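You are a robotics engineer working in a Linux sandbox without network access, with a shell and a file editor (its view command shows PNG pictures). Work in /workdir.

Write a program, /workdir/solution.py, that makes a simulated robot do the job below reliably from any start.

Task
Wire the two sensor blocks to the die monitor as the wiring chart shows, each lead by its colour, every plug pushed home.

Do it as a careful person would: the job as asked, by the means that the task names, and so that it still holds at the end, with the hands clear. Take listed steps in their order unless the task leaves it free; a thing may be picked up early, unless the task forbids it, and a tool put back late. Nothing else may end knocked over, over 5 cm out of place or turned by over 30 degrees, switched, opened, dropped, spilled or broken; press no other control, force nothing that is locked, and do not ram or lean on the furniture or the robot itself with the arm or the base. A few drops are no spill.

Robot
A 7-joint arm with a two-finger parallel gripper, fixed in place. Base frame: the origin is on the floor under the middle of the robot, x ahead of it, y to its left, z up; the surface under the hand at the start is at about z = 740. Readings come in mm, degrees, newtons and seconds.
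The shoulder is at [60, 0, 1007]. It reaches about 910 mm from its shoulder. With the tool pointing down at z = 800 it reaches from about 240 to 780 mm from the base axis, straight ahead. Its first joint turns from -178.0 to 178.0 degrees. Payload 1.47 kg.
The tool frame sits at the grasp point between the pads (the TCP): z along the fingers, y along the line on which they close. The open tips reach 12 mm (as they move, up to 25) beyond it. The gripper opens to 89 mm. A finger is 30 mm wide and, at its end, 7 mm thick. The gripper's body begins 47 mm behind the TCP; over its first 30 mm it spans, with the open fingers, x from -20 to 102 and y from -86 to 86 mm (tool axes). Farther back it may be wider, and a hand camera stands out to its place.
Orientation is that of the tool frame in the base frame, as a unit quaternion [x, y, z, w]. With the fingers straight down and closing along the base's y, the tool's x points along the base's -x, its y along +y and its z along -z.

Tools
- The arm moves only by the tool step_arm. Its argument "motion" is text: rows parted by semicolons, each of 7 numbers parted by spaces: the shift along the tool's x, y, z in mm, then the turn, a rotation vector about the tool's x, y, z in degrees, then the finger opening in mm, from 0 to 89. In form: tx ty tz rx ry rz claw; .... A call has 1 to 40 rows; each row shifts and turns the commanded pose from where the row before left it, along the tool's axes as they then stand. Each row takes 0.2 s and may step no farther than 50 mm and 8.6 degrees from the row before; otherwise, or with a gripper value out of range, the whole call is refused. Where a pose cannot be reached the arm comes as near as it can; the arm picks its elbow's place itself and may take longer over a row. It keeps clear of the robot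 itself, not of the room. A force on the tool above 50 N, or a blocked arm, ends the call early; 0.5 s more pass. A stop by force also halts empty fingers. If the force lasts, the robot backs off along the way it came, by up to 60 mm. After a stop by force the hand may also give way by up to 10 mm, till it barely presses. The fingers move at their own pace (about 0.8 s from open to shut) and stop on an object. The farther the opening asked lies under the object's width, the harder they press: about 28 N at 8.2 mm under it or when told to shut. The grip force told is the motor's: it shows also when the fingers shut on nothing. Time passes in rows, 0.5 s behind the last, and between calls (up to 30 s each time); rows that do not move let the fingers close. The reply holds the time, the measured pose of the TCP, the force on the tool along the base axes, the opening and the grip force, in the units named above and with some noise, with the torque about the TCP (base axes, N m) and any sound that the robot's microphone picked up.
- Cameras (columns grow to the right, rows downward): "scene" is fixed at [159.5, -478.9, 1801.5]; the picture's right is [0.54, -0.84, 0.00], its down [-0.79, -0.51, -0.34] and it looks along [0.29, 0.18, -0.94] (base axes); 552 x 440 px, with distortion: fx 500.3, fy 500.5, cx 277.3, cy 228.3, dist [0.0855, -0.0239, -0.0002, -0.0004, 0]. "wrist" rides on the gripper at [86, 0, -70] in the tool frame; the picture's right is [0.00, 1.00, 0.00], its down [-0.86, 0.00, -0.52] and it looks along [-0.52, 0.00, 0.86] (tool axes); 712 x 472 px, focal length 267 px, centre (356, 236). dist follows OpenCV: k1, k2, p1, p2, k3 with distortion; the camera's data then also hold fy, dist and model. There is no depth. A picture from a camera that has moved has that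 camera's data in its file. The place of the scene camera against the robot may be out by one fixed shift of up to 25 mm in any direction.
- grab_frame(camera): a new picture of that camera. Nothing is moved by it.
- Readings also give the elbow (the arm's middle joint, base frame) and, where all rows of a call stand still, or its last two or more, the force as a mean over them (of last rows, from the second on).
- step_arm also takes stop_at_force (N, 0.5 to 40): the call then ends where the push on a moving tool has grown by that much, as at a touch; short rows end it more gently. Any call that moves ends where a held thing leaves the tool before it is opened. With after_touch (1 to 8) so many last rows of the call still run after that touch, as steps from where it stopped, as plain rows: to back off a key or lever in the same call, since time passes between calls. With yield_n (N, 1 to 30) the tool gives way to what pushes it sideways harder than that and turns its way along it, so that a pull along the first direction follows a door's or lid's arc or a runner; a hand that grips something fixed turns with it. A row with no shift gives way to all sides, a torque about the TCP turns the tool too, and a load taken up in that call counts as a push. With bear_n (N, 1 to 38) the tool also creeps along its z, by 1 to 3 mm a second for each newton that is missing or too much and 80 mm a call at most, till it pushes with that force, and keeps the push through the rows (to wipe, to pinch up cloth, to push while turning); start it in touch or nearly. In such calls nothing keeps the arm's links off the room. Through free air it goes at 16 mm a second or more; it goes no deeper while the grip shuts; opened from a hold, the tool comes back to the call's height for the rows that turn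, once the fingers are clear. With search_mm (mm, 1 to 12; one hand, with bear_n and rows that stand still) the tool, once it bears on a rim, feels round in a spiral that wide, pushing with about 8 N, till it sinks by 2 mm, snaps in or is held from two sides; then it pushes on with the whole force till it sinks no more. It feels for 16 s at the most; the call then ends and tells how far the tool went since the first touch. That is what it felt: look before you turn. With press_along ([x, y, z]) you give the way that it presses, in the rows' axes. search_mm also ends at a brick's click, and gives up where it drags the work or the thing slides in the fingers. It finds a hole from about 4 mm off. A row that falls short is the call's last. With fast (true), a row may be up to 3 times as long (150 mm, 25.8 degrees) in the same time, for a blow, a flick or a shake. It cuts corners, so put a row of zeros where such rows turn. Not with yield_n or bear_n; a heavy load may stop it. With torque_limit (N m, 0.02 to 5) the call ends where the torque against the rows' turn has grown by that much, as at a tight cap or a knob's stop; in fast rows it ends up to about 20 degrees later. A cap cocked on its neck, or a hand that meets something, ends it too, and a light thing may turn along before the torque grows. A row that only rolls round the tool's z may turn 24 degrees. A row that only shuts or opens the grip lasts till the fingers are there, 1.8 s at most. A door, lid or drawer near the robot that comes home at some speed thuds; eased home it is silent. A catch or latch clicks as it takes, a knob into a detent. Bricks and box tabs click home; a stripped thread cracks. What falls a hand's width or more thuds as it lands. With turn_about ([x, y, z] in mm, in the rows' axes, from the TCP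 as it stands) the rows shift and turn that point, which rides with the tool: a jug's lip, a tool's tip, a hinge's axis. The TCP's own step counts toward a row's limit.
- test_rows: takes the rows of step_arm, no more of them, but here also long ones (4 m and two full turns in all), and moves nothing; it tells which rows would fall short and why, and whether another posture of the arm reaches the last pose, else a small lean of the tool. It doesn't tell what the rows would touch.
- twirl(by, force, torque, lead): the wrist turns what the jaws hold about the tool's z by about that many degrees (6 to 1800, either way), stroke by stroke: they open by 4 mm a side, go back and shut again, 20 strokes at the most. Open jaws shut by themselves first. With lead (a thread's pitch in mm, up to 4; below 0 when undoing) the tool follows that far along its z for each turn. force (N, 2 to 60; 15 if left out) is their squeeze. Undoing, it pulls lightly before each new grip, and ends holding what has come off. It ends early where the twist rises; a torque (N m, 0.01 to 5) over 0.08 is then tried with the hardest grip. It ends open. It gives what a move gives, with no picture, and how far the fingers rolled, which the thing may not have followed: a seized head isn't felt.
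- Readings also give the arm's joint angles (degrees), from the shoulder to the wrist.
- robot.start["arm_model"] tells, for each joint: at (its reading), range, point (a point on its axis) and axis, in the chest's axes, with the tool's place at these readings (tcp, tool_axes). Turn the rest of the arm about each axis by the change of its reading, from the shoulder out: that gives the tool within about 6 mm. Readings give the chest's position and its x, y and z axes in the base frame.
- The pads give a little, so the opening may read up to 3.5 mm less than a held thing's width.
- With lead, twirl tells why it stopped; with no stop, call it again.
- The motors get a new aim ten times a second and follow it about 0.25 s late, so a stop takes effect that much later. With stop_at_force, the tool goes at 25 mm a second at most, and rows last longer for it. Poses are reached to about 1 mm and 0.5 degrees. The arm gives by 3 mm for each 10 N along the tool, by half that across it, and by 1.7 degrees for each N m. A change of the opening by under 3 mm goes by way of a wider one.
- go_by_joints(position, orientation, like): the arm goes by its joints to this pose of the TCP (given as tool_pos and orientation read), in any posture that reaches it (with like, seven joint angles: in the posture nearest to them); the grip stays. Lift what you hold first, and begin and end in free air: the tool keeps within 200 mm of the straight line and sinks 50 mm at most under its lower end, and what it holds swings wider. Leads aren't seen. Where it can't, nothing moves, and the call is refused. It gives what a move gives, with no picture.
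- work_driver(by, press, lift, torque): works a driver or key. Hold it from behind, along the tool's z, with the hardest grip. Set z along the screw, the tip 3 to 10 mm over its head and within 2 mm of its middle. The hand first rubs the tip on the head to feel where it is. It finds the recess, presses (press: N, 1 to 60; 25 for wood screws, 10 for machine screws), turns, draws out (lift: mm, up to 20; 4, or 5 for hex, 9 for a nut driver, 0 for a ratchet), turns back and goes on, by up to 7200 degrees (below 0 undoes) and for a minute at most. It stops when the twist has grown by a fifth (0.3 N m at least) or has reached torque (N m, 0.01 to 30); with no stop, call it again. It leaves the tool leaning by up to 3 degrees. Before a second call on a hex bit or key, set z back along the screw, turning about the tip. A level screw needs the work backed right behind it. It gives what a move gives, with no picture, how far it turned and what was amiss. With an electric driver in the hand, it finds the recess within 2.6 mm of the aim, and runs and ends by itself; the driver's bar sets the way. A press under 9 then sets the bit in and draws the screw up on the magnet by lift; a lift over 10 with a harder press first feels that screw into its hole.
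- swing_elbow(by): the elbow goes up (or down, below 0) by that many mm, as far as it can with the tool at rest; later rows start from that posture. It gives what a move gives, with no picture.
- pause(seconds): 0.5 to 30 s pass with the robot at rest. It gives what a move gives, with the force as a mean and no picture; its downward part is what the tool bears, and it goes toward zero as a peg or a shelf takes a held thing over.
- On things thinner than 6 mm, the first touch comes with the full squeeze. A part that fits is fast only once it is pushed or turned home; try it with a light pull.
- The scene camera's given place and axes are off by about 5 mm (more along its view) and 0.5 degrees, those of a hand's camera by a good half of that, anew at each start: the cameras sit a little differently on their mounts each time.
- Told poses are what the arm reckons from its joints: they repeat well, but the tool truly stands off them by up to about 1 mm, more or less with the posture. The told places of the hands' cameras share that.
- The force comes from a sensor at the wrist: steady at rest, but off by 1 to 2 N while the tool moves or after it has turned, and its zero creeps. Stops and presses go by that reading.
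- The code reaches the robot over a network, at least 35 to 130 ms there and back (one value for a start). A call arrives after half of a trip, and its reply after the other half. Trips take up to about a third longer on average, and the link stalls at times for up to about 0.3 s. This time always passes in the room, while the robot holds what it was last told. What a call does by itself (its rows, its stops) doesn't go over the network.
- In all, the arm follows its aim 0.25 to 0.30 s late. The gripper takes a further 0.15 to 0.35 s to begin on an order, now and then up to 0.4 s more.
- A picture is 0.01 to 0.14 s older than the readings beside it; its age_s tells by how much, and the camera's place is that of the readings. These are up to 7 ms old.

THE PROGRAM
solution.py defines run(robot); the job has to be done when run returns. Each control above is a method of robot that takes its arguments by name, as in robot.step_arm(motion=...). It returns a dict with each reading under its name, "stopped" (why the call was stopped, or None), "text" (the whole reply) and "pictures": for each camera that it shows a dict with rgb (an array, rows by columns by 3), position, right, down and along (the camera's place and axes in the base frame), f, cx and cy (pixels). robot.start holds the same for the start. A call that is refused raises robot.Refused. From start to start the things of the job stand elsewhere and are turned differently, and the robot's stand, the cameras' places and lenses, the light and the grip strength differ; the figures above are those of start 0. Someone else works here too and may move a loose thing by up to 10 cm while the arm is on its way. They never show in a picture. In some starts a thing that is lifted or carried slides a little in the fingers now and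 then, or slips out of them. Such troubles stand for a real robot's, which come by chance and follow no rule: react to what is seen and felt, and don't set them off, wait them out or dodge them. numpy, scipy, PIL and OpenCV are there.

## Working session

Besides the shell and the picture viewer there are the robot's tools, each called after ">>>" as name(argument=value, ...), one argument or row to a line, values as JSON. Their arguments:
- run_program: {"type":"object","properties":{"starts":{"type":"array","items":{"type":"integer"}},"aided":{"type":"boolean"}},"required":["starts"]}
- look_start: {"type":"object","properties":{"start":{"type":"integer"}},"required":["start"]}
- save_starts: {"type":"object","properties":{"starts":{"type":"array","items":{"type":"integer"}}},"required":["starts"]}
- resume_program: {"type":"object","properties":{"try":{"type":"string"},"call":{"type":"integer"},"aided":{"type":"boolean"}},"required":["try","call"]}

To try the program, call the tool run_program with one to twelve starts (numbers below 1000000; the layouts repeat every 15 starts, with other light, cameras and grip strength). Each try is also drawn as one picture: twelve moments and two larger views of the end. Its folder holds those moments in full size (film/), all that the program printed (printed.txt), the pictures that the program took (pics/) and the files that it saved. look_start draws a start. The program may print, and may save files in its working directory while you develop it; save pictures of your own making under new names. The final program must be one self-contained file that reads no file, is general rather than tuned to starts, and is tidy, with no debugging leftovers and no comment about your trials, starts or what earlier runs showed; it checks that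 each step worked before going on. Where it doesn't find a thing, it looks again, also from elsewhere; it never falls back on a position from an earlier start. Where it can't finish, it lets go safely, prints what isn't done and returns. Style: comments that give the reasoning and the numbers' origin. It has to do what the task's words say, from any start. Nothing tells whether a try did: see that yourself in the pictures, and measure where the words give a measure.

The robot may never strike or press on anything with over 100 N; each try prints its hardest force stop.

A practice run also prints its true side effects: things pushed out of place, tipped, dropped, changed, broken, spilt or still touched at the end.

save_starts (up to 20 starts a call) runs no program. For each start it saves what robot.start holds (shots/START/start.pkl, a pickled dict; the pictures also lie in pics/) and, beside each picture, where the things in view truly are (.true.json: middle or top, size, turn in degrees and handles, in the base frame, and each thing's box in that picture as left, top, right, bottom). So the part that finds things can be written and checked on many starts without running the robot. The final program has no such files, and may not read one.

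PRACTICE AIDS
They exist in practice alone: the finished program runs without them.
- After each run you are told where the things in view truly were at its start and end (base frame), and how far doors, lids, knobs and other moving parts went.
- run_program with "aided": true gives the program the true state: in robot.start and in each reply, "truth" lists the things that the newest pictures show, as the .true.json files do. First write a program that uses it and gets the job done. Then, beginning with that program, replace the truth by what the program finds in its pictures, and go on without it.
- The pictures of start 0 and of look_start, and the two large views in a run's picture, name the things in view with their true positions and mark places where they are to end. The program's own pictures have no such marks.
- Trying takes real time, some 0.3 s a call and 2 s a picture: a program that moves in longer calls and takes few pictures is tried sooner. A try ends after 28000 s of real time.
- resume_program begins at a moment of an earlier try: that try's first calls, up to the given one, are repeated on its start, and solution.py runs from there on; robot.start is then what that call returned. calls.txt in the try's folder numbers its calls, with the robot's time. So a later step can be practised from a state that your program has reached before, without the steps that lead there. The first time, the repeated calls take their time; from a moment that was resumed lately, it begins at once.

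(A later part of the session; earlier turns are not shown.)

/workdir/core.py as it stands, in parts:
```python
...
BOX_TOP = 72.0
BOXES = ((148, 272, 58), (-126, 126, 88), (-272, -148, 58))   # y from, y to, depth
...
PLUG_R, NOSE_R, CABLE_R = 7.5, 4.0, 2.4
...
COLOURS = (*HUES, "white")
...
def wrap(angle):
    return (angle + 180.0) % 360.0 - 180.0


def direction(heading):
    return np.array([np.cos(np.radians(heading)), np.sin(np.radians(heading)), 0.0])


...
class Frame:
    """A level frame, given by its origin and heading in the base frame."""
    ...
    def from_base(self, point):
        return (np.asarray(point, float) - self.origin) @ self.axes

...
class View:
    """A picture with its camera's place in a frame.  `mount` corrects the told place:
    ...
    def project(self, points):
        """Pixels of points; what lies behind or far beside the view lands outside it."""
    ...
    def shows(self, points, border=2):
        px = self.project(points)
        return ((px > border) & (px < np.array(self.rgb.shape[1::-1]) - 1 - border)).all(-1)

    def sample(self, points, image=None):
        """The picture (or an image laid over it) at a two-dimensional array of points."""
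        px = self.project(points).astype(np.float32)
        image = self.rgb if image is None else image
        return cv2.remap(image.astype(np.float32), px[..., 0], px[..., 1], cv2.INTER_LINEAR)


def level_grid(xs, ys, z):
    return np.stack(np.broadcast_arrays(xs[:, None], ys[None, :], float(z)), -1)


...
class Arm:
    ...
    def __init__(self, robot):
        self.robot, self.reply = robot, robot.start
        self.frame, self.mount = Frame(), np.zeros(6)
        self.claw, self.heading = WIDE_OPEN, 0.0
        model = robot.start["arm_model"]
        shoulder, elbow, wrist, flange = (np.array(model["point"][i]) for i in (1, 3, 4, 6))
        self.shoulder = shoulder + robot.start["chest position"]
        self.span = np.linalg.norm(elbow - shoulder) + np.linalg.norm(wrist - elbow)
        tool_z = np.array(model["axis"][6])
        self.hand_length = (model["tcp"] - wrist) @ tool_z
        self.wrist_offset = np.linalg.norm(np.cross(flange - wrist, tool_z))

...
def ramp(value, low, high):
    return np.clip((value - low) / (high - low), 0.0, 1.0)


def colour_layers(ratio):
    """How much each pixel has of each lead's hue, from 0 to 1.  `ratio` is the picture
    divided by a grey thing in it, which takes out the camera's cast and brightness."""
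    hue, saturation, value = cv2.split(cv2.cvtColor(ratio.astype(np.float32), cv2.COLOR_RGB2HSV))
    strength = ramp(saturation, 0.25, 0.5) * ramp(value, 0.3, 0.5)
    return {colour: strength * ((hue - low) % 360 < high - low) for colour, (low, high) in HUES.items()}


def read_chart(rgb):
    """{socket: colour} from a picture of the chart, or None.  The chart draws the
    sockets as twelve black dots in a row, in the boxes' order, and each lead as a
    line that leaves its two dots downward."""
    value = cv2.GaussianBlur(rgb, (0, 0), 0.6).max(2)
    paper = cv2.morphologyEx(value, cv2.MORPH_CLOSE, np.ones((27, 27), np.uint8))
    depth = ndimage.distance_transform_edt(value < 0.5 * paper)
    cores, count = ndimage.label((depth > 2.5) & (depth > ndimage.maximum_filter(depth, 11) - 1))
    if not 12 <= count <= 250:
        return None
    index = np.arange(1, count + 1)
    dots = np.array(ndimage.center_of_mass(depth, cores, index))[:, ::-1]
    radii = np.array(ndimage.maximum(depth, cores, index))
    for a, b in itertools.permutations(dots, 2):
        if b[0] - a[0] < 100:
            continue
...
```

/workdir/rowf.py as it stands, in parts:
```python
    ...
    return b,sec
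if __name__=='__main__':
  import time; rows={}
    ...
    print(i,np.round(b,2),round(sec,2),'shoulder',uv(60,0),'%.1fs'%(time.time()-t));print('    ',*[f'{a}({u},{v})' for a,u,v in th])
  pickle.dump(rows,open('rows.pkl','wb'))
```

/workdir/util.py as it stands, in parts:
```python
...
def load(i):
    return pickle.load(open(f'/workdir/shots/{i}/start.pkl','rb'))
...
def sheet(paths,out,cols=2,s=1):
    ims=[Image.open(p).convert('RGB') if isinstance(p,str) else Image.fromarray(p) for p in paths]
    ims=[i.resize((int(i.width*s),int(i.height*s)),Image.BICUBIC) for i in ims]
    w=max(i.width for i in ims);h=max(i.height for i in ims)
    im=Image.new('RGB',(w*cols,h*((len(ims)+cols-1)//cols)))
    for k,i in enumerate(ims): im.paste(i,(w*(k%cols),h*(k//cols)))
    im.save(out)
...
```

```bash
cd /workdir && python - <<'EOF'
import re
s=open('src/40_chart.py').read()
s=s.replace("""    depth = ndimage.distance_transform_edt(value < 0.5 * paper)
""","""    depth = ndimage.distance_transform_edt((value < 0.5 * paper) & (paper > 0.6 * np.percentile(value, 97)))
""")
open('src/40_chart.py','w').write(s)
EOF
cat src/*.py > core.py; cat > st1.py <<'EOF'
from util import *
from core import *
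rows=pickle.load(open('rows.pkl','rb'))
for k in range(15):
    c=[rows[j] for j in (k,k+15,k+30) if j in rows]; c=max(c)
    f=Frame((c[1],c[2],740),0 if k==0 else 45)
    things=[]
    for j in (k,k+15):
      for cam in ('scene','wrist'):
        t=json.load(open(f'shots/{j}/pics/000_{cam}.true.json'))
        t=t if isinstance(t,list) else t.get('things',t)
        for o in t:
            if not any(o['name']==q['name'] and np.linalg.norm(np.subtract(o.get('centre',[0,0,0]),q.get('centre',[0,0,0])))<8 for q in things): things.append(o)
    sh=f.from_base((60,0,1007))
    print('L',k,'shoulder',np.round(sh[:2]),{o['name'] for o in things if 'plug' not in o['name'] and 'lead' not in o['name']})
    out=[]
    for o in things:
        if o['name'].endswith('plug'):
            h=o['yaw']+90-f.heading; p=f.from_base(o['centre'])-11*direction(h)
            out.append(f"{o['name'][0]}({p[0]:.0f},{p[1]:.0f},h{wrap(h):.0f},r{np.linalg.norm((p-sh)[:2]):.0f})")
    print('   ',' '.join(sorted(out)))
EOF
python st1.py
```

```text
L 0 shoulder [-500.  240.] set()
    b(-23,79,h-85,r503) b(-51,414,h95,r482) o(-115,-350,h-87,r705) o(-132,-15,h93,r447) r(-113,418,h87,r426) r(-128,83,h-93,r403) w(-151,-153,h109,r526) w(-35,-468,h-70,r847) y(-173,49,h-85,r379) y(-202,383,h95,r331)
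L 1 shoulder [-566.  107.] set()
    b(-92,77,h-110,r474) b(22,392,h68,r653) o(-117,-408,h-90,r684) o(-120,-73,h90,r481) r(-20,135,h-88,r546) r(-39,470,h93,r639) w(-210,35,h89,r363) w(-218,-301,h-91,r536) y(-170,69,h-86,r397) y(-196,403,h94,r474)
L 2 shoulder [-642.   54.] set()
    b(-70,94,h-103,r574) b(5,421,h77,r744) o(-178,-72,h80,r481) o(-237,-404,h-100,r611) r(-56,-42,h-87,r593) r(-76,293,h93,r615) w(-106,-470,h-89,r749) w(-117,-134,h92,r558) y(-186,56,h-86,r456) y(-208,391,h94,r550)
L 3 shoulder [-512.  195.] set()
    b(-34,75,h-84,r492) b(-67,408,h96,r493) o(-14,-433,h-89,r801) o(-17,-98,h91,r575) r(-141,368,h87,r410) r(-157,33,h-93,r390) w(-163,-130,h87,r477) w(-183,-465,h-93,r738) y(-217,19,h-90,r344) y(-218,355,h90,r334)
L 4 shoulder [-566.  -51.] set()
    b(-28,-3,h-93,r540) b(-8,333,h87,r677) o(-211,-4,h89,r358) o(-214,-340,h-91,r455) r(-106,55,h-83,r472) r(-149,388,h97,r605) w(-181,-421,h-85,r534) w(-212,-87,h95,r356) y(-135,465,h88,r672) y(-148,130,h-92,r455)
L 5 shoulder [-631.   -8.] set()
    b(-71,383,h85,r683) b(-99,48,h-95,r535) o(-57,-6,h89,r573) o(-65,-341,h-91,r656) r(-121,396,h82,r651) r(-165,63,h-98,r471) w(-181,-163,h107,r475) w(-85,-484,h-73,r724) y(-184,389,h85,r598) y(-213,54,h-95,r422)
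L 6 shoulder [-608.   -3.] set()
    b(-127,45,h-98,r483) b(-80,377,h82,r651) o(-135,-65,h79,r477) o(-205,-393,h-102,r561) r(-19,60,h-89,r592) r(-23,396,h91,r708) w(-111,-474,h-77,r685) w(-190,-146,h103,r442) y(-167,135,h-103,r462) y(-89,462,h77,r697)
L 7 shoulder [-625.   48.] set()
    b(-113,27,h-102,r513) b(-45,356,h78,r656) o(-137,-106,h88,r512) o(-147,-443,h-92,r686) r(-131,368,h84,r588) r(-215,40,h-101,r410) w(-193,-384,h-84,r611) w(-227,-51,h96,r411) y(-162,75,h-91,r463) y(-205,394,h84,r544)
L 8 shoulder [-580.    8.] set()
    b(-49,411,h87,r666) b(-86,79,h-99,r499) o(-167,-59,h81,r418) o(-221,-390,h-99,r536) r(-118,396,h98,r603) r(-43,75,h-85,r541) w(-158,-129,h88,r444) w(-170,-465,h-92,r626) y(-183,40,h-85,r398) y(-210,374,h95,r520)
L 9 shoulder [-645.   96.] set()
    b(-117,374,h88,r597) b(-130,39,h-92,r518) o(-145,-77,h102,r528) o(-41,-397,h-70,r780) r(-48,114,h-88,r597) r(-58,450,h92,r686) w(-215,-436,h-89,r684) w(-224,-101,h91,r465) y(-217,366,h85,r506) y(-247,32,h-95,r403)
L 10 shoulder [-594.  153.] set()
    b(-88,37,h-110,r519) b(27,353,h70,r653) o(-235,34,h88,r378) o(-249,-302,h-92,r571) r(-139,41,h-86,r469) r(-162,377,h94,r487) w(-186,-371,h-84,r664) w(-221,-38,h96,r419) y(-191,71,h-81,r412) y(-244,402,h99,r429)
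L 11 shoulder [-571.   51.] set()
    b(-91,34,h-89,r481) b(-97,369,h91,r571) o(-131,-401,h-92,r631) o(-39,-91,h77,r551) r(-135,39,h-88,r437) r(-146,374,h92,r534) w(-207,-394,h-90,r575) w(-208,-59,h90,r380) y(-188,369,h85,r498) y(-216,34,h-95,r356)
L 12 shoulder [-622.    6.] set()
    b(-99,107,h-108,r533) b(7,426,h72,r757) o(-132,-296,h-105,r575) o(-45,29,h75,r577) r(-152,65,h-83,r474) r(-213,386,h88,r558) w(-209,-383,h-90,r568) w(-209,-47,h90,r417) y(-157,384,h81,r600) y(-193,50,h-91,r432)
L 13 shoulder [-625.   54.] set()
    b(-43,384,h82,r669) b(-88,53,h-97,r537) o(-228,37,h90,r398) o(-229,-299,h-90,r530) r(-126,55,h-88,r499) r(-140,391,h92,r591) w(-213,-397,h-89,r611) w(-215,-61,h91,r425) y(-35,251,h99,r622) y(-40,-84,h-101,r601)
L 14 shoulder [-645.  113.] set()
    b(-17,406,h81,r693) b(-70,74,h-99,r577) o(-143,-412,h-83,r727) o(-185,-79,h97,r498) r(-144,62,h-90,r503) r(-146,398,h90,r575) w(-204,-372,h-85,r655) w(-232,-37,h95,r440) y(-190,430,h86,r554) y(-214,96,h-94,r431)
```

```bash
cd /workdir && ls runs/003_start0/pics | grep png | tr '\n' ' '; python -c "
from util import *
import glob
ps=sorted(glob.glob('runs/003_start0/pics/0[23]*_wrist.png'))[-6:]
print(ps)
ims=[np.array(Image.open(p).convert('RGB').crop((296,215,416,375)).resize((600,800),Image.BICUBIC)) for p in ps]
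sheet(ims,'v/s.png',cols=3)
"
```

```text
000_scene.png 000_wrist.png 002_wrist.png 005_wrist.png 007_wrist.png 009_wrist.png 012_wrist.png 014_wrist.png 017_wrist.png 021_wrist.png 023_wrist.png 026_wrist.png 028_wrist.png 030_wrist.png 032_wrist.png 035_wrist.png 036_scene.png 038_wrist.png ['runs/003_start0/pics/026_wrist.png', 'runs/003_start0/pics/028_wrist.png', 'runs/003_start0/pics/030_wrist.png', 'runs/003_start0/pics/032_wrist.png', 'runs/003_start0/pics/035_wrist.png', 'runs/003_start0/pics/038_wrist.png']
```

View /workdir/v/s.png

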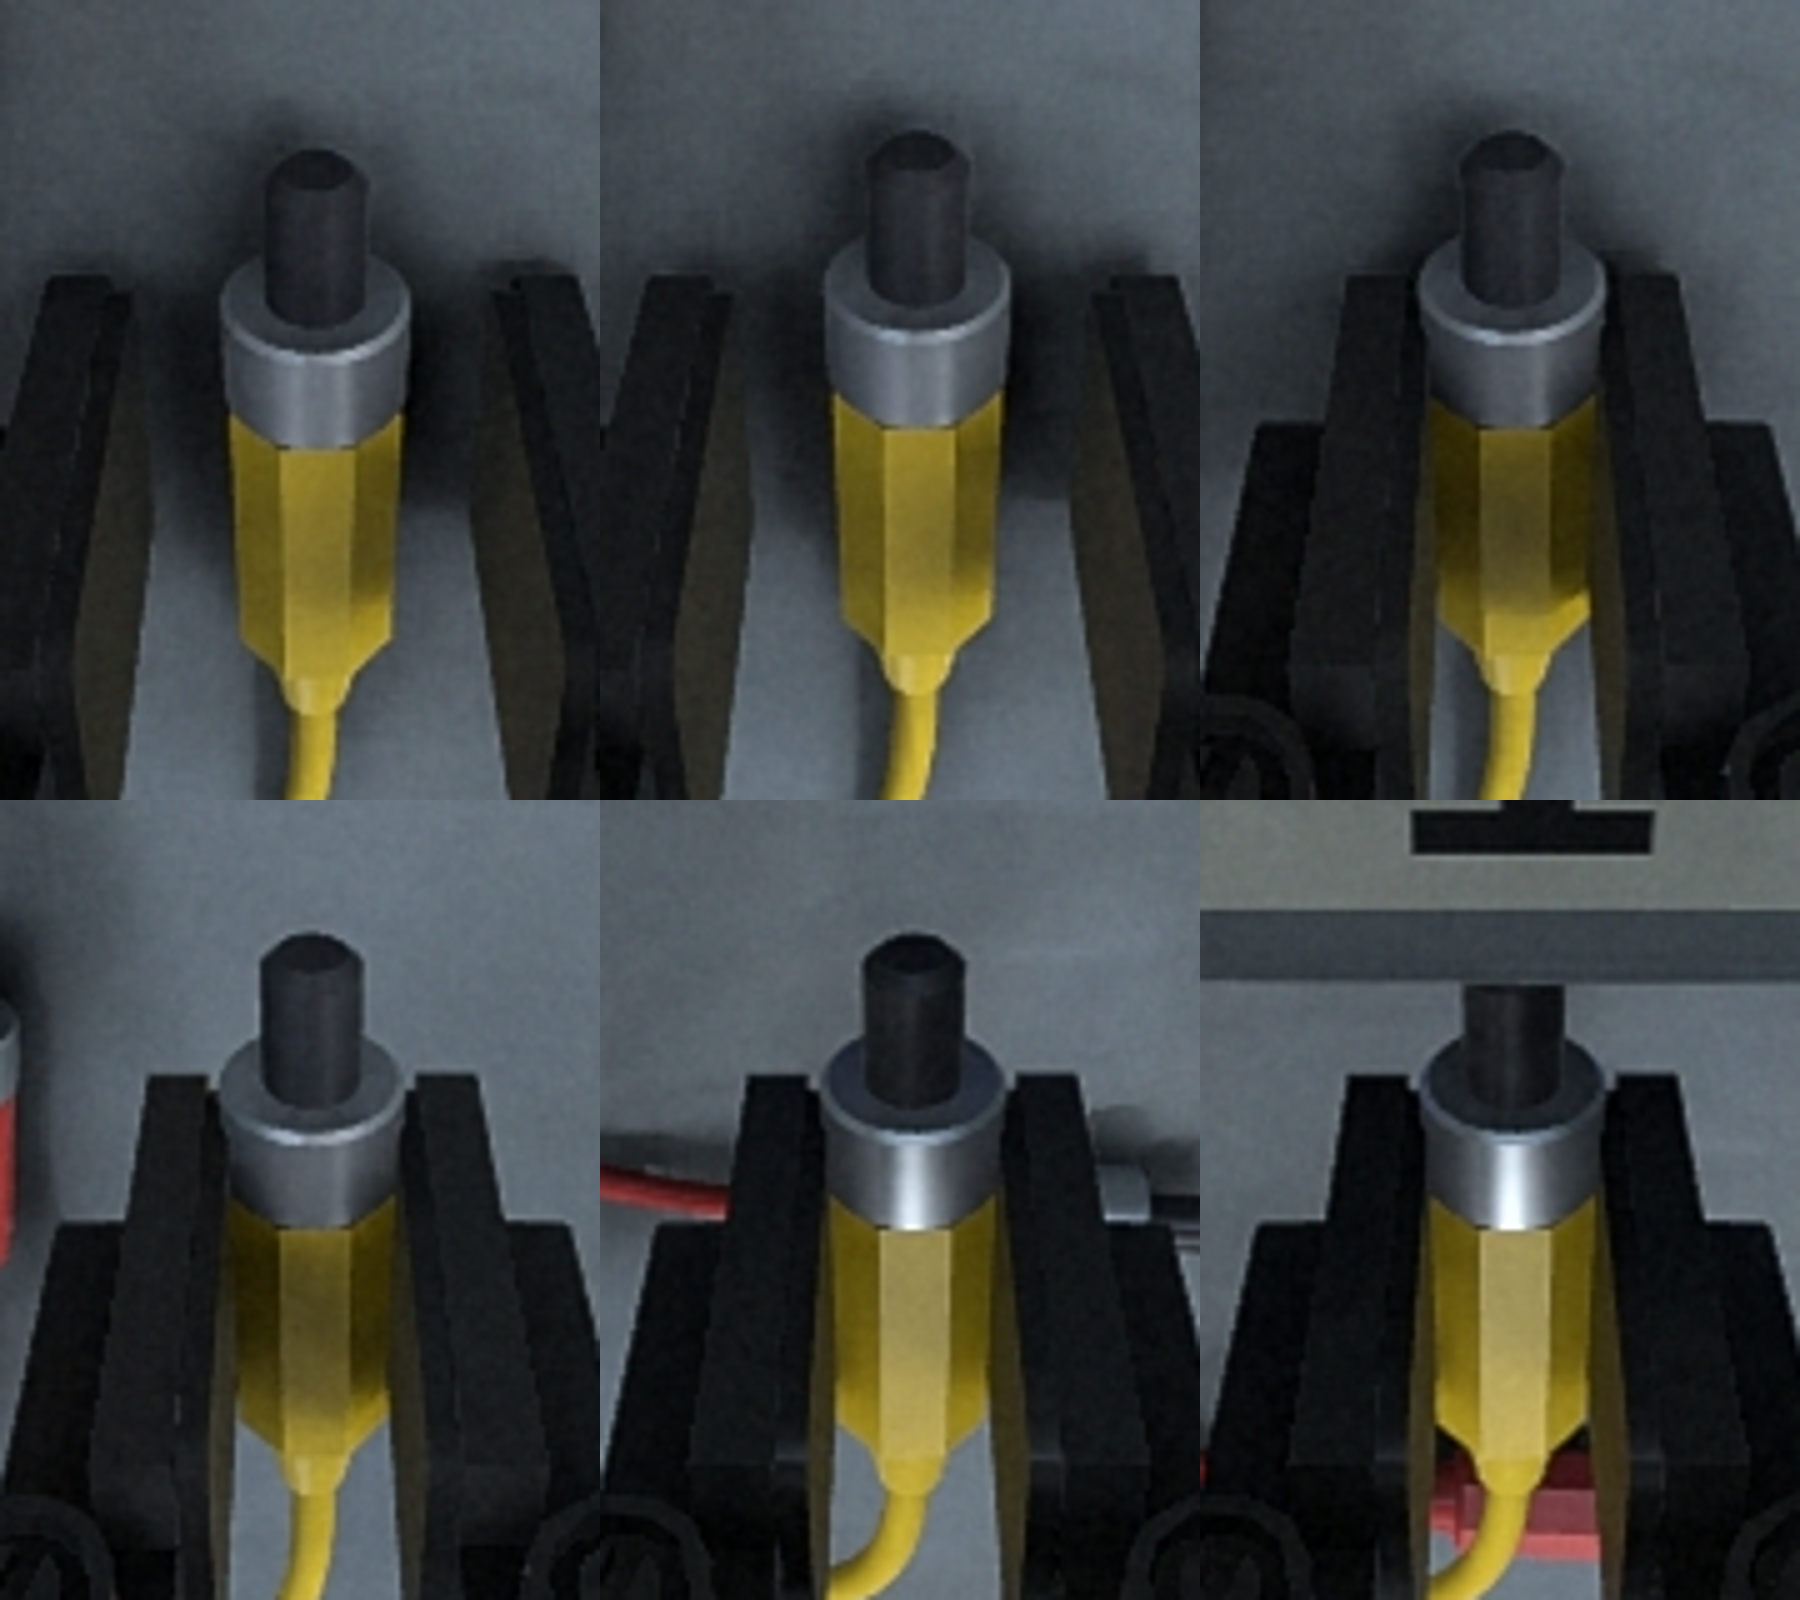

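```bash
cd /workdir && cat > src/50_plugs.py <<'EOF'
# ================================================================ finding the plugs
Plug = namedtuple("Plug", "colour point heading score")     # point: the middle of its body


def patch(along, across):
    """Sample places (forward, sideways) on both sides of a plug's axis."""
    return np.array([(u, side * v) for u in along for v in across for side in (-1, 1)], float)


# What a plug looks like from above: (layer, weight, places); "own" is the lead's colour.
PLUG_LOOK = (("own", 0.7, patch(np.linspace(-14, 14, 8), (2, 6.3))),       # body
             ("own", 0.1, patch((-19, -23), (1.5,))),                      # boot
             ("own", -0.7, patch(np.linspace(-20, 20, 7), (9, 12))),       # table beside it
             ("own", -0.3, patch((-18, -23), (7,))),                       # table beside the boot
             ("own", -0.4, patch((28, 33, 38), (1, 6))),                   # nothing ahead
             ("hued", -0.2, patch((17, 21), (2, 5))),                      # bare metal collar
             ("dark", 0.2, patch((28, 31, 34), (1.5,))))                   # black nose


def box_corners(box, grow=0.0):
    low, high, depth = box
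    return np.array(list(itertools.product((-grow, depth + grow), (low - grow, high + grow),
                                           (0.0, BOX_TOP + grow))))


def blank(image, view, corners):
    """Zero an image where the view shows the hull of these points."""
    cv2.fillConvexPoly(image, cv2.convexHull(np.round(view.project(corners)).astype(np.int32)), 0)


def table_grey(view):
    """The colour of the bare table in front of the boxes."""
    grid = level_grid(np.arange(-220.0, -30.0, 4.0), np.arange(-450.0, 450.0, 4.0), 0)
    return np.maximum(np.median(view.sample(grid)[view.shows(grid)], 0), 1.0)


class Scan:
    """One picture of the hand camera, sorted into the colours of the leads."""

    def __init__(self, view, grey):
        self.view = view
        ratio = cv2.GaussianBlur(view.rgb.astype(np.float32), (0, 0), 0.6) / grey
        free = np.ones(ratio.shape[:2], np.float32)
        free[int(view.picture["cy"] + 0.7 * view.picture["f"]):] = 0     # the gripper's white body
        for box in BOXES:
            blank(free, view, box_corners(box, 1.0))
        layers = colour_layers(ratio)
        layers["hued"] = sum(layers.values())
        # White plastic is about twice as bright as the table, the nose half as bright.
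        layers["white"] = ramp(ratio.min(2), 1.25, 1.55) * (1 - layers["hued"])
        layers["dark"] = ramp(-ratio.max(2), -0.85, -0.55)
        self.layers = {name: layer * free for name, layer in layers.items()}

    def read(self, layer, points):
        px = self.view.project(points)
        return ndimage.map_coordinates(self.layers[layer], [px[..., 1], px[..., 0]], order=1)

    def likeness(self, colour, places, height=PLUG_R):
        """How well a level plug of this colour fits at each (x, y, heading): 1 at best."""
        cos, sin = np.cos(np.radians(places[:, 2:])), np.sin(np.radians(places[:, 2:]))
        total = 0.0
        for layer, weight, spots in PLUG_LOOK:
            u, v = spots.T
            points = np.stack(np.broadcast_arrays(places[:, :1] + cos * u - sin * v,
                                                  places[:, 1:2] + sin * u + cos * v, height), -1)
            total = total + weight * self.read(colour if layer == "own" else layer, points).mean(1)
        return total

    def refine(self, colour, place):
        for step in (1.6, 0.8, 0.4):
            places = place + (np.indices((7, 7, 7)).reshape(3, -1).T - 3) * [step, step, 2 * step]
            scores = self.likeness(colour, places)
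            place = np.average(places, 0, np.exp((scores - scores.max()) / 0.01))
        return Plug(colour, np.array([*place[:2], PLUG_R]), wrap(place[2]), scores.max())

    def plugs(self, colour, centre=(-100.0, 0.0), reach=(260.0, 680.0)):
        """The plugs of one colour that lie on the table around a place, best first."""
        grid = level_grid(*(np.arange(c - r, c + r, 2.0) for c, r in zip(centre, reach)), PLUG_R)
        thick = cv2.blur(self.view.sample(grid, self.layers[colour]), (6, 6))   # cables are thinner
        spots = grid[::2, ::2][thick[::2, ::2] > 0.6][:, :2]
        spots = spots[::1 + len(spots) // 1500]
        if not len(spots):
            return []
        places = np.array([(*spot, heading) for spot in spots for heading in range(0, 360, 15)])
        scores = self.likeness(colour, places)
        found = []
        while scores.max() > 0.25 and len(found) < 5:
            place = places[scores.argmax()]
            found.append(self.refine(colour, place))
            scores[np.linalg.norm(places[:, :2] - place[:2], axis=1) < 14] = 0
            scores[np.linalg.norm(places[:, :2] - place[:2] - 15 * direction(place[2])[:2], axis=1) < 12] = 0
        return sorted(found, key=lambda plug: -plug.score)


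EOF
cat src/*.py > core.py; cat > t_plugs.py <<'EOF'
import pickle,time
from core import *
import util
def draw(view,plugs,s=2):
    im=cv2.resize(view.rgb,None,fx=s,fy=s,interpolation=cv2.INTER_CUBIC)
    for p in plugs:
        a,b=(view.project(np.array([p.point-15*direction(p.heading),p.point+37*direction(p.heading)]))+0.5)*s
        cv2.line(im,tuple(a.astype(int)),tuple(b.astype(int)),(255,0,255),1); cv2.circle(im,tuple(b.astype(int)),3,(0,255,255),1)
        cv2.putText(im,f"{p.colour[0]}{p.score:.2f}",tuple((a+[0,-14]).astype(int)),0,0.5,(255,255,255))
    return im
def truth_plugs(truth,frame):
    out=[]
    for o in truth or []:
        if o['name'].endswith('plug'):
            h=o['yaw']+90-frame.heading; out.append((o['name'].split()[0],frame.from_base(o['centre'])-11*direction(h),wrap(h),o['tilt']))
    return out
if __name__=='__main__':
  ims=[]
  for k in (0,1,2,3,4,9):
    d=pickle.load(open(f'runs/006_start{k}/survey.pkl','rb'))
    fr=Frame(*d['frame'])
    for pic,truth in d['over']:
        v=View(pic,fr,d['mount']); t=time.time(); g=table_grey(v); sc=Scan(v,g)
        ps=[p for c in COLOURS for p in sc.plugs(c)]
        tp=truth_plugs(truth,fr); s=[]
        for p in ps:
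            m=[q for q in tp if q[0]==p.colour and np.linalg.norm(q[1]-p.point)<20]
            s.append(f"{p.colour[0]}{p.score:.2f}"+(f"({np.linalg.norm((m[0][1]-p.point)[:2]):.0f},{wrap(m[0][2]-p.heading):.0f})" if m else f"[{p.point[0]:.0f},{p.point[1]:.0f}]"))
        print(k,g,round(time.time()-t,1),' '.join(s)); ims.append(draw(v,ps)[:620])
  util.sheet(ims[:6],'v/s.png',cols=2,s=0.7)
EOF
python t_plugs.py
```

```text
0 [ 91.109375 101.009766 108.39453 ] 0.3 r0.90(2,1) r0.86(4,1) r0.37(7,-169) o0.87(4,2) o0.36[-133,-169] y0.82(4,-0) y0.79(2,-1) y0.50(6,-0) y0.30(15,-163) g0.87[-54,-86] b0.82(1,-4) b0.80(4,1) b0.45(11,-168) b0.41(15,-164) w0.97(3,2) w0.49(10,14)
0 [84.23389 93.28613 97.18213] 0.2 r0.93(6,-0) o0.81(4,1) o0.80(2,-2) o0.51(7,-0) o0.30(14,-164) y0.92(5,-1) g0.93[-52,-79] g0.83[-122,-413] g0.56[-55,-85] b0.87(6,-3) b0.61(12,-162) w0.89(2,0) w0.87(5,-2) w0.54(10,-177) w0.54(6,175)
1 [ 82.88672 100.      114.48828] 0.3 r0.92(1,-1) r0.79(5,2) r0.37(9,-73) r0.31(12,169) o0.94(3,-0) o0.44[-129,-238] o0.33(17,-166) y0.90(2,-0) y0.81(5,-0) y0.33(13,166) y0.32(17,167) g0.89[-72,-77] b0.97(1,-1) b0.86(3,1) b0.35(13,166) w0.89(1,0) w0.67(8,-1)
1 [ 82.5625    99.66992  114.322754] 0.3 r0.89(6,-0) r0.51(12,-164) o0.90(2,0) o0.85(3,-2) o0.32(15,-166) y0.93(5,-0) g0.94[-74,-71] g0.90[29,-395] g0.39[-73,-83] g0.36[26,-381] b0.90(6,0) w0.85(4,1) w0.78(2,1) w0.48(9,-172) w0.43(5,175)
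2 [68.75781 76.5625  85.3125 ] 0.3 r0.86(3,1) r0.71(3,-2) r0.46(8,-14) r0.43(5,-169) o0.89(4,2) o0.71(7,3) o0.44[-196,-240] o0.34[-173,-213] y0.77(2,-2) y0.64(3,0) y0.44(11,-12) y0.32[-163,209] g0.92[-94,35] g0.40[-93,27] b0.88(1,-5) b0.68(4,1) b0.58(2,1) b0.42(16,-164) w0.90(4,-0) w0.68(10,-1) w0.34[-261,194]
2 [66.799805 73.96484  81.524414] 0.3 r0.86(4,-4) r0.54(11,-162) r0.46[-41,16] o0.77(2,1) o0.73(3,-1) o0.34[-208,-351] o0.33[-167,-205] o0.33[-210,-266] y0.91(5,-1) y0.56(12,-1) y0.31[-164,203] g0.89[-70,-298] g0.81[-95,39] g0.51[-96,25] g0.33[-70,-283] b0.88(7,-0) w0.89(3,-0) w0.82(3,-2) w0.60(6,-0) w0.54(6,-170) w0.35[-289,-165]
3 [80.07031 85.70215 89.     ] 0.3 r0.95(1,0) r0.92(4,0) r0.55(4,0) r0.34(14,167) o0.88(2,1) o0.49(10,5) o0.43[-17,-215] y0.84(4,-0) y0.80(1,-0) y0.52[-245,258] y0.49[-241,223] y0.38(13,80) g0.91[-129,-26] g0.40[-132,-33] b0.96(1,-1) b0.86(5,2) b0.36(10,169) w0.91(4,0) w0.70(9,1)
3 [78.375    84.234375 87.30469 ] 0.3 r0.93(5,0) o0.81(3,-1) o0.70(3,-1) o0.39(7,14) o0.36[-18,-230] o0.29(18,-165) y0.89(5,0) y0.44[-244,250] y0.35[-244,233] g0.93[-148,-359] g0.84[-129,-19] g0.35[-146,-345] g0.34[-131,-33] b0.90(5,-1) w0.91(3,0) w0.84(3,-1) w0.61(6,-1) w0.41(8,-168)
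4 [80.98828 89.94336 98.4375 ] 0.3 r0.99(14,0) r0.74(10,1) r0.37(17,-173) o0.88(17,1) o0.39[-225,-13] y0.97(13,0) y0.56(12,1) y0.52(12,-2) y0.36(11,168) b1.00(14,0) b0.78(9,2) b0.41(7,-165) b0.37(19,176) w0.94(18,-1) w0.47[-224,-91]
4 [80.27832 90.13672 99.85547] 0.3 r0.93(10,-1) r0.76(7,-1) o0.88(16,-1) o0.81(10,-1) o0.42(8,170) y0.94(8,0) y0.42[-138,218] g0.96[-27,-120] g0.74[65,-442] g0.57[66,-428] g0.46[-25,-130] b0.93(9,-0) b0.31(8,-65) w0.93(11,0) w0.89(18,1) w0.46(20,-177) w0.41(10,176)
9 [65.78125 73.4082  77.75391] 0.4 r0.83(9,1) r0.74(9,2) r0.54(15,2) r0.43(10,166) o0.89(12,0) o0.78(13,-0) o0.51[-108,-119] o0.44[-77,-216] o0.32[-91,-137] y0.79(11,1) y0.73(11,-1) y0.31[-193,364] g0.88[-36,-80] g0.38[-36,-89] g0.34[-51,-204] b0.90(11,-1) b0.86(10,1) b0.54(15,-0) b0.33(13,166) w0.86(12,-1) w0.49(18,173)
9 [71.822266 80.0293   84.44629 ] 0.3 r0.88(7,-0) r0.55(11,-14) o0.79(9,-1) o0.76(11,-1) o0.44[-79,-263] o0.38[-40,-329] o0.35[-47,-318] y0.87(10,-0) g0.91[-107,-395] g0.90[-35,-78] g0.41[-107,-387] g0.38[-35,-90] b0.92(9,-0) w0.90(10,1) w0.85(11,-1) w0.59(9,-176) w0.57(17,173)
```

View /workdir/v/s.png

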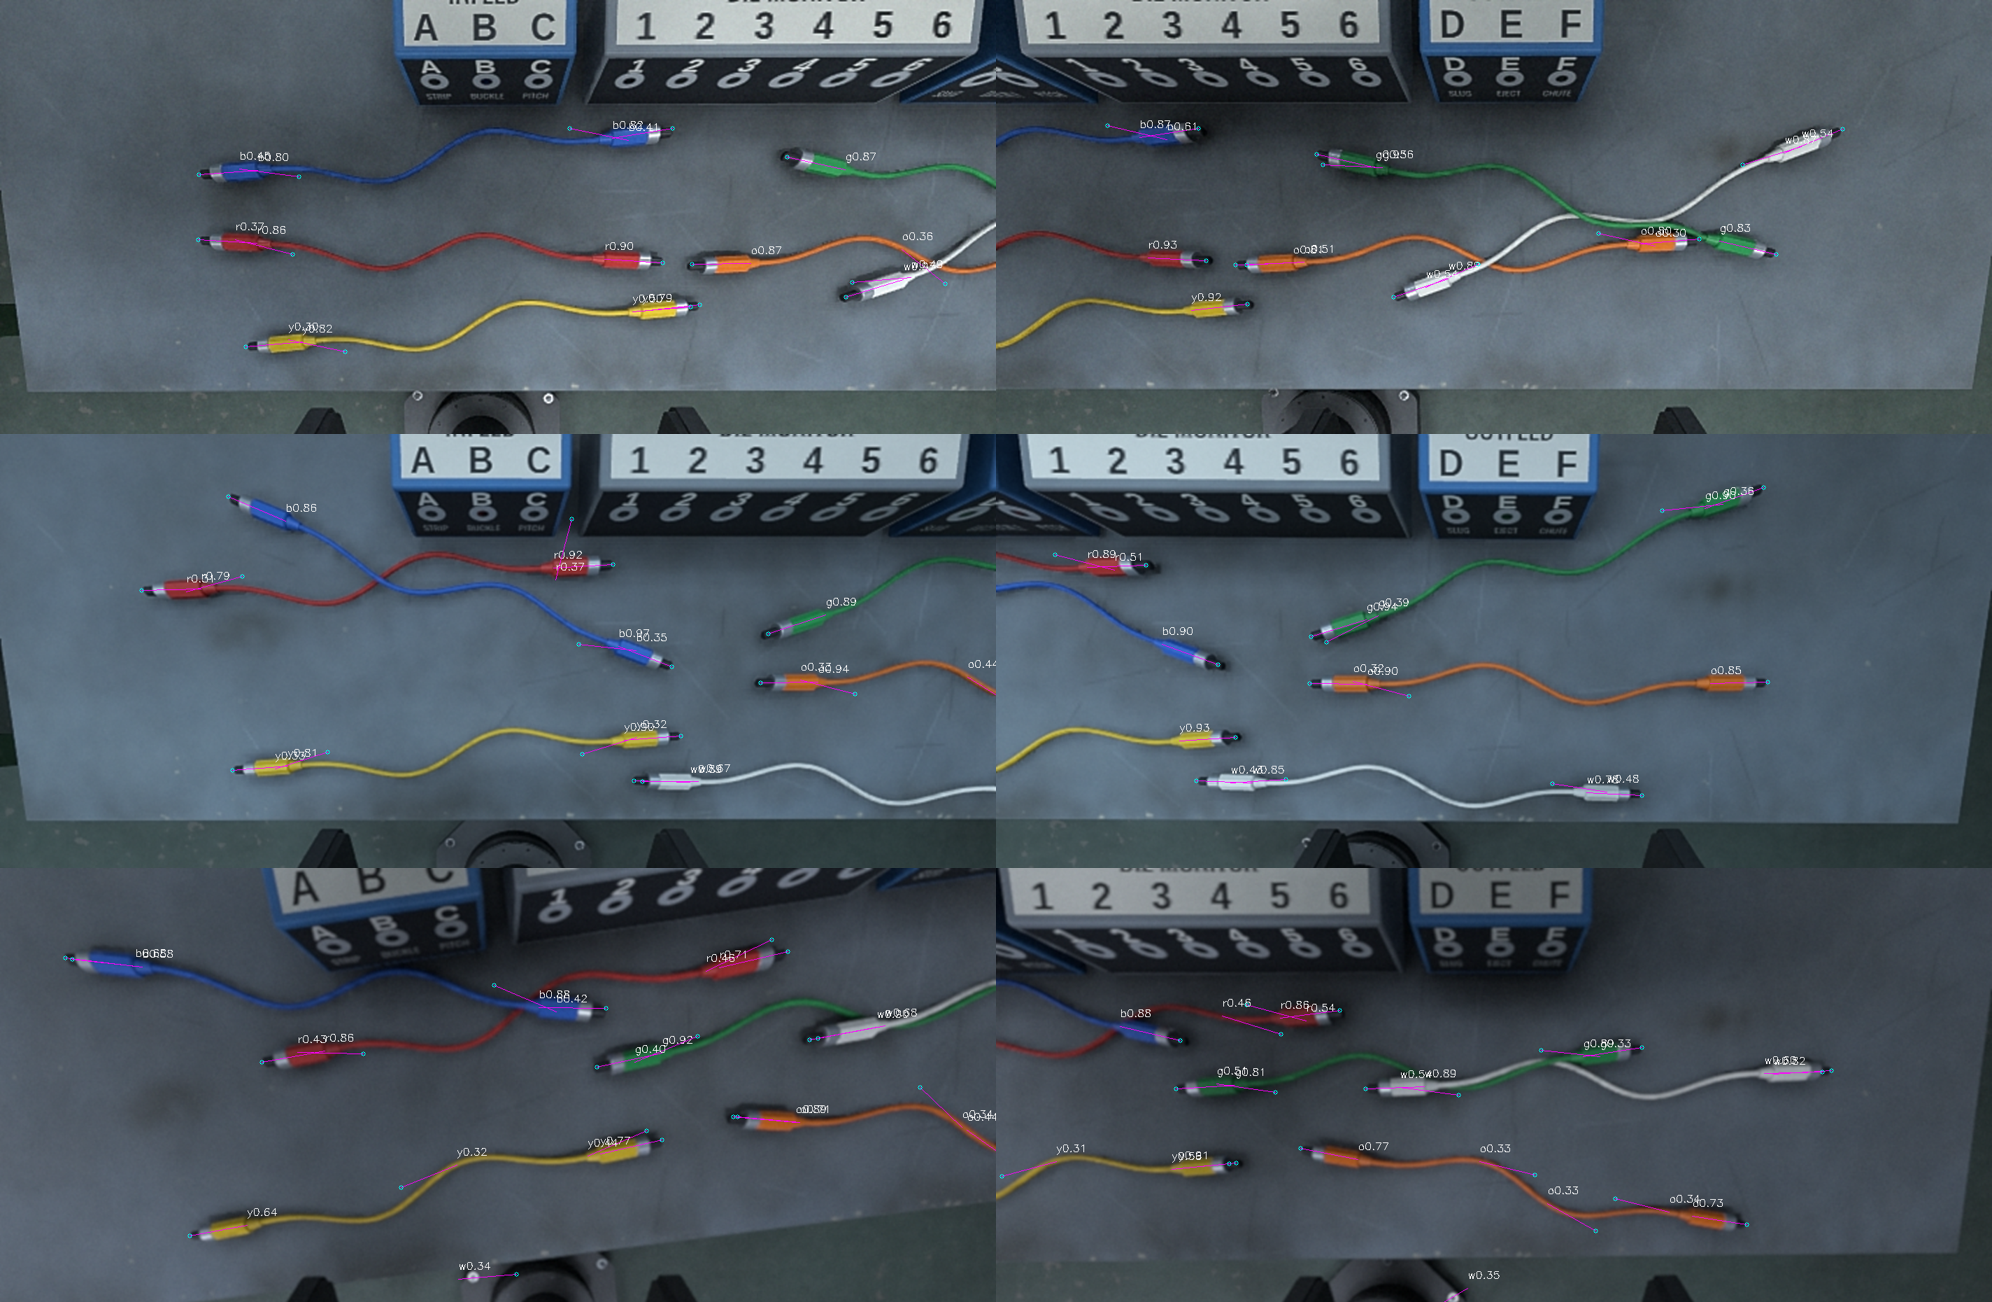

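```bash
cd /workdir && python - <<'EOF'
s=open('src/40_chart.py').read()
s=s.replace("""    strength = ramp(saturation, 0.25, 0.5) * ramp(value, 0.3, 0.5)
""","""    chroma = saturation * value
    # Blur spreads a strong colour; its true edge is where it has fallen to about half.
    inside = ramp(chroma / (cv2.dilate(chroma, np.ones((5, 5))) + 1e-6), 0.3, 0.6)
    strength = inside * ramp(saturation, 0.25, 0.45) * ramp(chroma, 0.12, 0.25)
""")
open('src/40_chart.py','w').write(s)
s=open('src/50_plugs.py').read()
a=s.index('def patch'); b=s.index('def box_corners')
s=s[:a]+'''def patch(along, across, radius=0.0):
    """Sample places (forward, sideways, up) on both sides of a plug's axis, on the
    upper side of a part with this radius."""
    return np.array([(u, side * v, np.sqrt(max(radius ** 2 - v ** 2, 0)))
                     for u in along for v in across for side in (-1, 1)])


# What a plug looks like from above: (layer, weight, places); "own" is the lead's colour.
PLUG_LOOK = (("own", 0.7, patch(np.linspace(-14, 14, 8), (2, 6.3), PLUG_R)),    # body
             ("own", 0.1, patch((-19, -23), (1.5,), 4)),                        # boot
             ("own", -0.7, patch(np.linspace(-20, 20, 7), (9, 12))),            # table beside it
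             ("own", -0.3, patch((-21, -25), (7,))),                            # ... and the boot
             ("own", -0.4, patch((29, 33, 38), (1, 6))),                        # nothing ahead
             ("hued", -0.2, patch((17, 21), (2, 5), PLUG_R)),                   # metal collar
             ("dark", 0.2, patch((29, 32, 35), (1.5,), NOSE_R)))                # black nose


'''+s[b:]
s=s.replace("u, v = spots.T","u, v, w = spots.T").replace("cos * v, height), -1)","cos * v, height + w), -1)")
a=s.index('        found = []\n        while')
s=s[:a]+'''        found = []
        while scores.max() > 0.3 and len(found) < 4:
            place = places[scores.argmax()]
            found.append(self.refine(colour, place))
            scores[np.linalg.norm(places[:, :2] - found[-1].point[:2], axis=1) < 30] = 0
        return sorted(found, key=lambda plug: -plug.score)


'''
open('src/50_plugs.py','w').write(s)
EOF
cat src/*.py > core.py; python t_plugs.py; python - <<'EOF'
import pickle,time,glob
from core import *
for k in (0,1,2,3,4,9):
    d=pickle.load(open(f'runs/006_start{k}/survey.pkl','rb'))
    for i,p in enumerate(d['pics'][:3]):
        t=time.time(); w=read_chart(p['rgb']); print(k,i,w and ''.join(c[0] for c in w.values()),round(time.time()-t,2),end=' | ')
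    p=d['pics'][1]['rgb']
    for s,n,g in ((1.0,6,0.6),(1.4,8,1.5),(0.01,12,0.45)):
        q=np.clip(cv2.GaussianBlur(p.astype(float),(0,0),s)*g+np.random.randn(*p.shape)*n,0,255).astype(np.uint8)
        w=read_chart(q); print(w and ''.join(c[0] for c in w.values()),end=' ')
    print()
EOF
```

```text
0 [ 91.109375 101.009766 108.39453 ] 0.2 r0.95(1,-0) r0.89(1,1) o0.89(1,1) y0.94(2,-0) y0.90(1,-1) g0.84[-54,-81] b0.94(2,1) b0.91(2,-3) w0.94(1,2)
0 [84.23389 93.28613 97.18213] 0.2 r0.92(1,-1) o0.94(1,0) o0.92(1,-2) y0.90(1,-0) g0.95[-53,-82] g0.88[-122,-409] b0.88(2,0) w0.88(1,0) w0.86(0,-1)
1 [ 82.88672 100.      114.48828] 0.2 r0.92(2,-0) r0.86(1,0) o0.93(1,-0) y0.96(1,-0) y0.90(1,-0) g0.90[-74,-72] b0.95(2,0) b0.92(2,0) w0.88(1,0)
1 [ 82.5625    99.66992  114.322754] 0.2 r0.89(1,1) o0.97(1,-1) o0.94(1,-0) y0.93(1,-1) g0.94[27,-391] g0.93[-74,-74] b0.90(1,0) w0.81(3,1) w0.76(0,1)
2 [68.75781 76.5625  85.3125 ] 0.3 r0.94(1,-1) r0.92(0,1) o0.94(1,1) y0.96(2,-1) y0.82(1,1) g0.93[-95,36] b0.91(1,-4) b0.85(1,1) w0.90(1,-0) w0.35[-257,193]
2 [66.799805 73.96484  81.524414] 0.2 r0.90(1,-0) o0.94(1,2) o0.91(1,-1) y0.93(1,-1) g0.94[-71,-296] g0.88[-96,35] b0.91(1,1) w0.87(1,-0) w0.82(0,-2) w0.35[-288,-163]
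3 [80.07031 85.70215 89.     ] 0.2 r0.96(2,-0) r0.93(1,-0) o0.88(3,1) y0.95(2,-0) y0.94(1,-0) g0.91[-130,-22] b0.95(2,-1) b0.91(2,1) w0.91(2,1)
3 [78.375    84.234375 87.30469 ] 0.2 r0.92(1,0) o0.93(2,0) o0.92(1,-0) y0.92(1,-0) g0.95[-148,-356] g0.89[-129,-22] b0.88(1,-0) w0.89(1,0) w0.84(2,-1)
4 [80.98828 89.94336 98.4375 ] 0.2 r0.98(14,-0) r0.85(11,0) o0.90(15,-1) y0.98(13,-0) y0.81(11,-0) b0.99(13,0) b0.92(13,0) w0.88(14,-1)
4 [80.27832 90.13672 99.85547] 0.2 r0.92(13,-1) o0.98(14,-1) o0.94(13,-1) y0.93(12,-0) g0.92[-27,-122] g0.71[64,-439] b0.91(13,0) w0.92(13,-0) w0.89(15,-0)
9 [65.78125 73.4082  77.75391] 0.2 r0.93(8,-1) r0.84(12,2) o0.95(9,-0) y0.94(10,-0) y0.86(13,1) g0.85[-37,-77] b0.96(9,-0) b0.89(11,1) w0.86(11,-1)
9 [71.822266 80.0293   84.44629 ] 0.2 r0.86(11,1) o0.96(8,-0) o0.90(11,-1) y0.90(13,-1) g0.94[-107,-391] g0.91[-36,-81] b0.92(11,-1) w0.87(10,-1) w0.87(12,1)
0 0 None 0.19 | 0 1 ybryrbwogwgo 0.09 | 0 2 None 0.09 | ybryrbwogwgo ybryrbwogwgo None 
1 0 None 0.03 | 1 1 ybryrbwogwgo 0.1 | 1 2 None 0.07 | ybryrbwogwgo ybryrbwogwgo None 
2 0 None 0.06 | 2 1 ybryrbwogwgo 0.08 | 2 2 None 0.16 | None None None 
3 0 None 0.07 | 3 1 ybryrbwogwgo 0.08 | 3 2 None 0.06 | ybryrbwogwgo ybryrbwogwgo None 
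4 0 None 0.06 | 4 1 ybryrbwogwgo 0.08 | 4 2 None 0.07 | ybryrbwogwgo ybryrbwogwgo None 
9 0 None 0.15 | 9 1 ybryrbwogwgo 0.08 | 9 2 None 0.17 | ybryrbwogwgo ybryrbwogwgo None 
```

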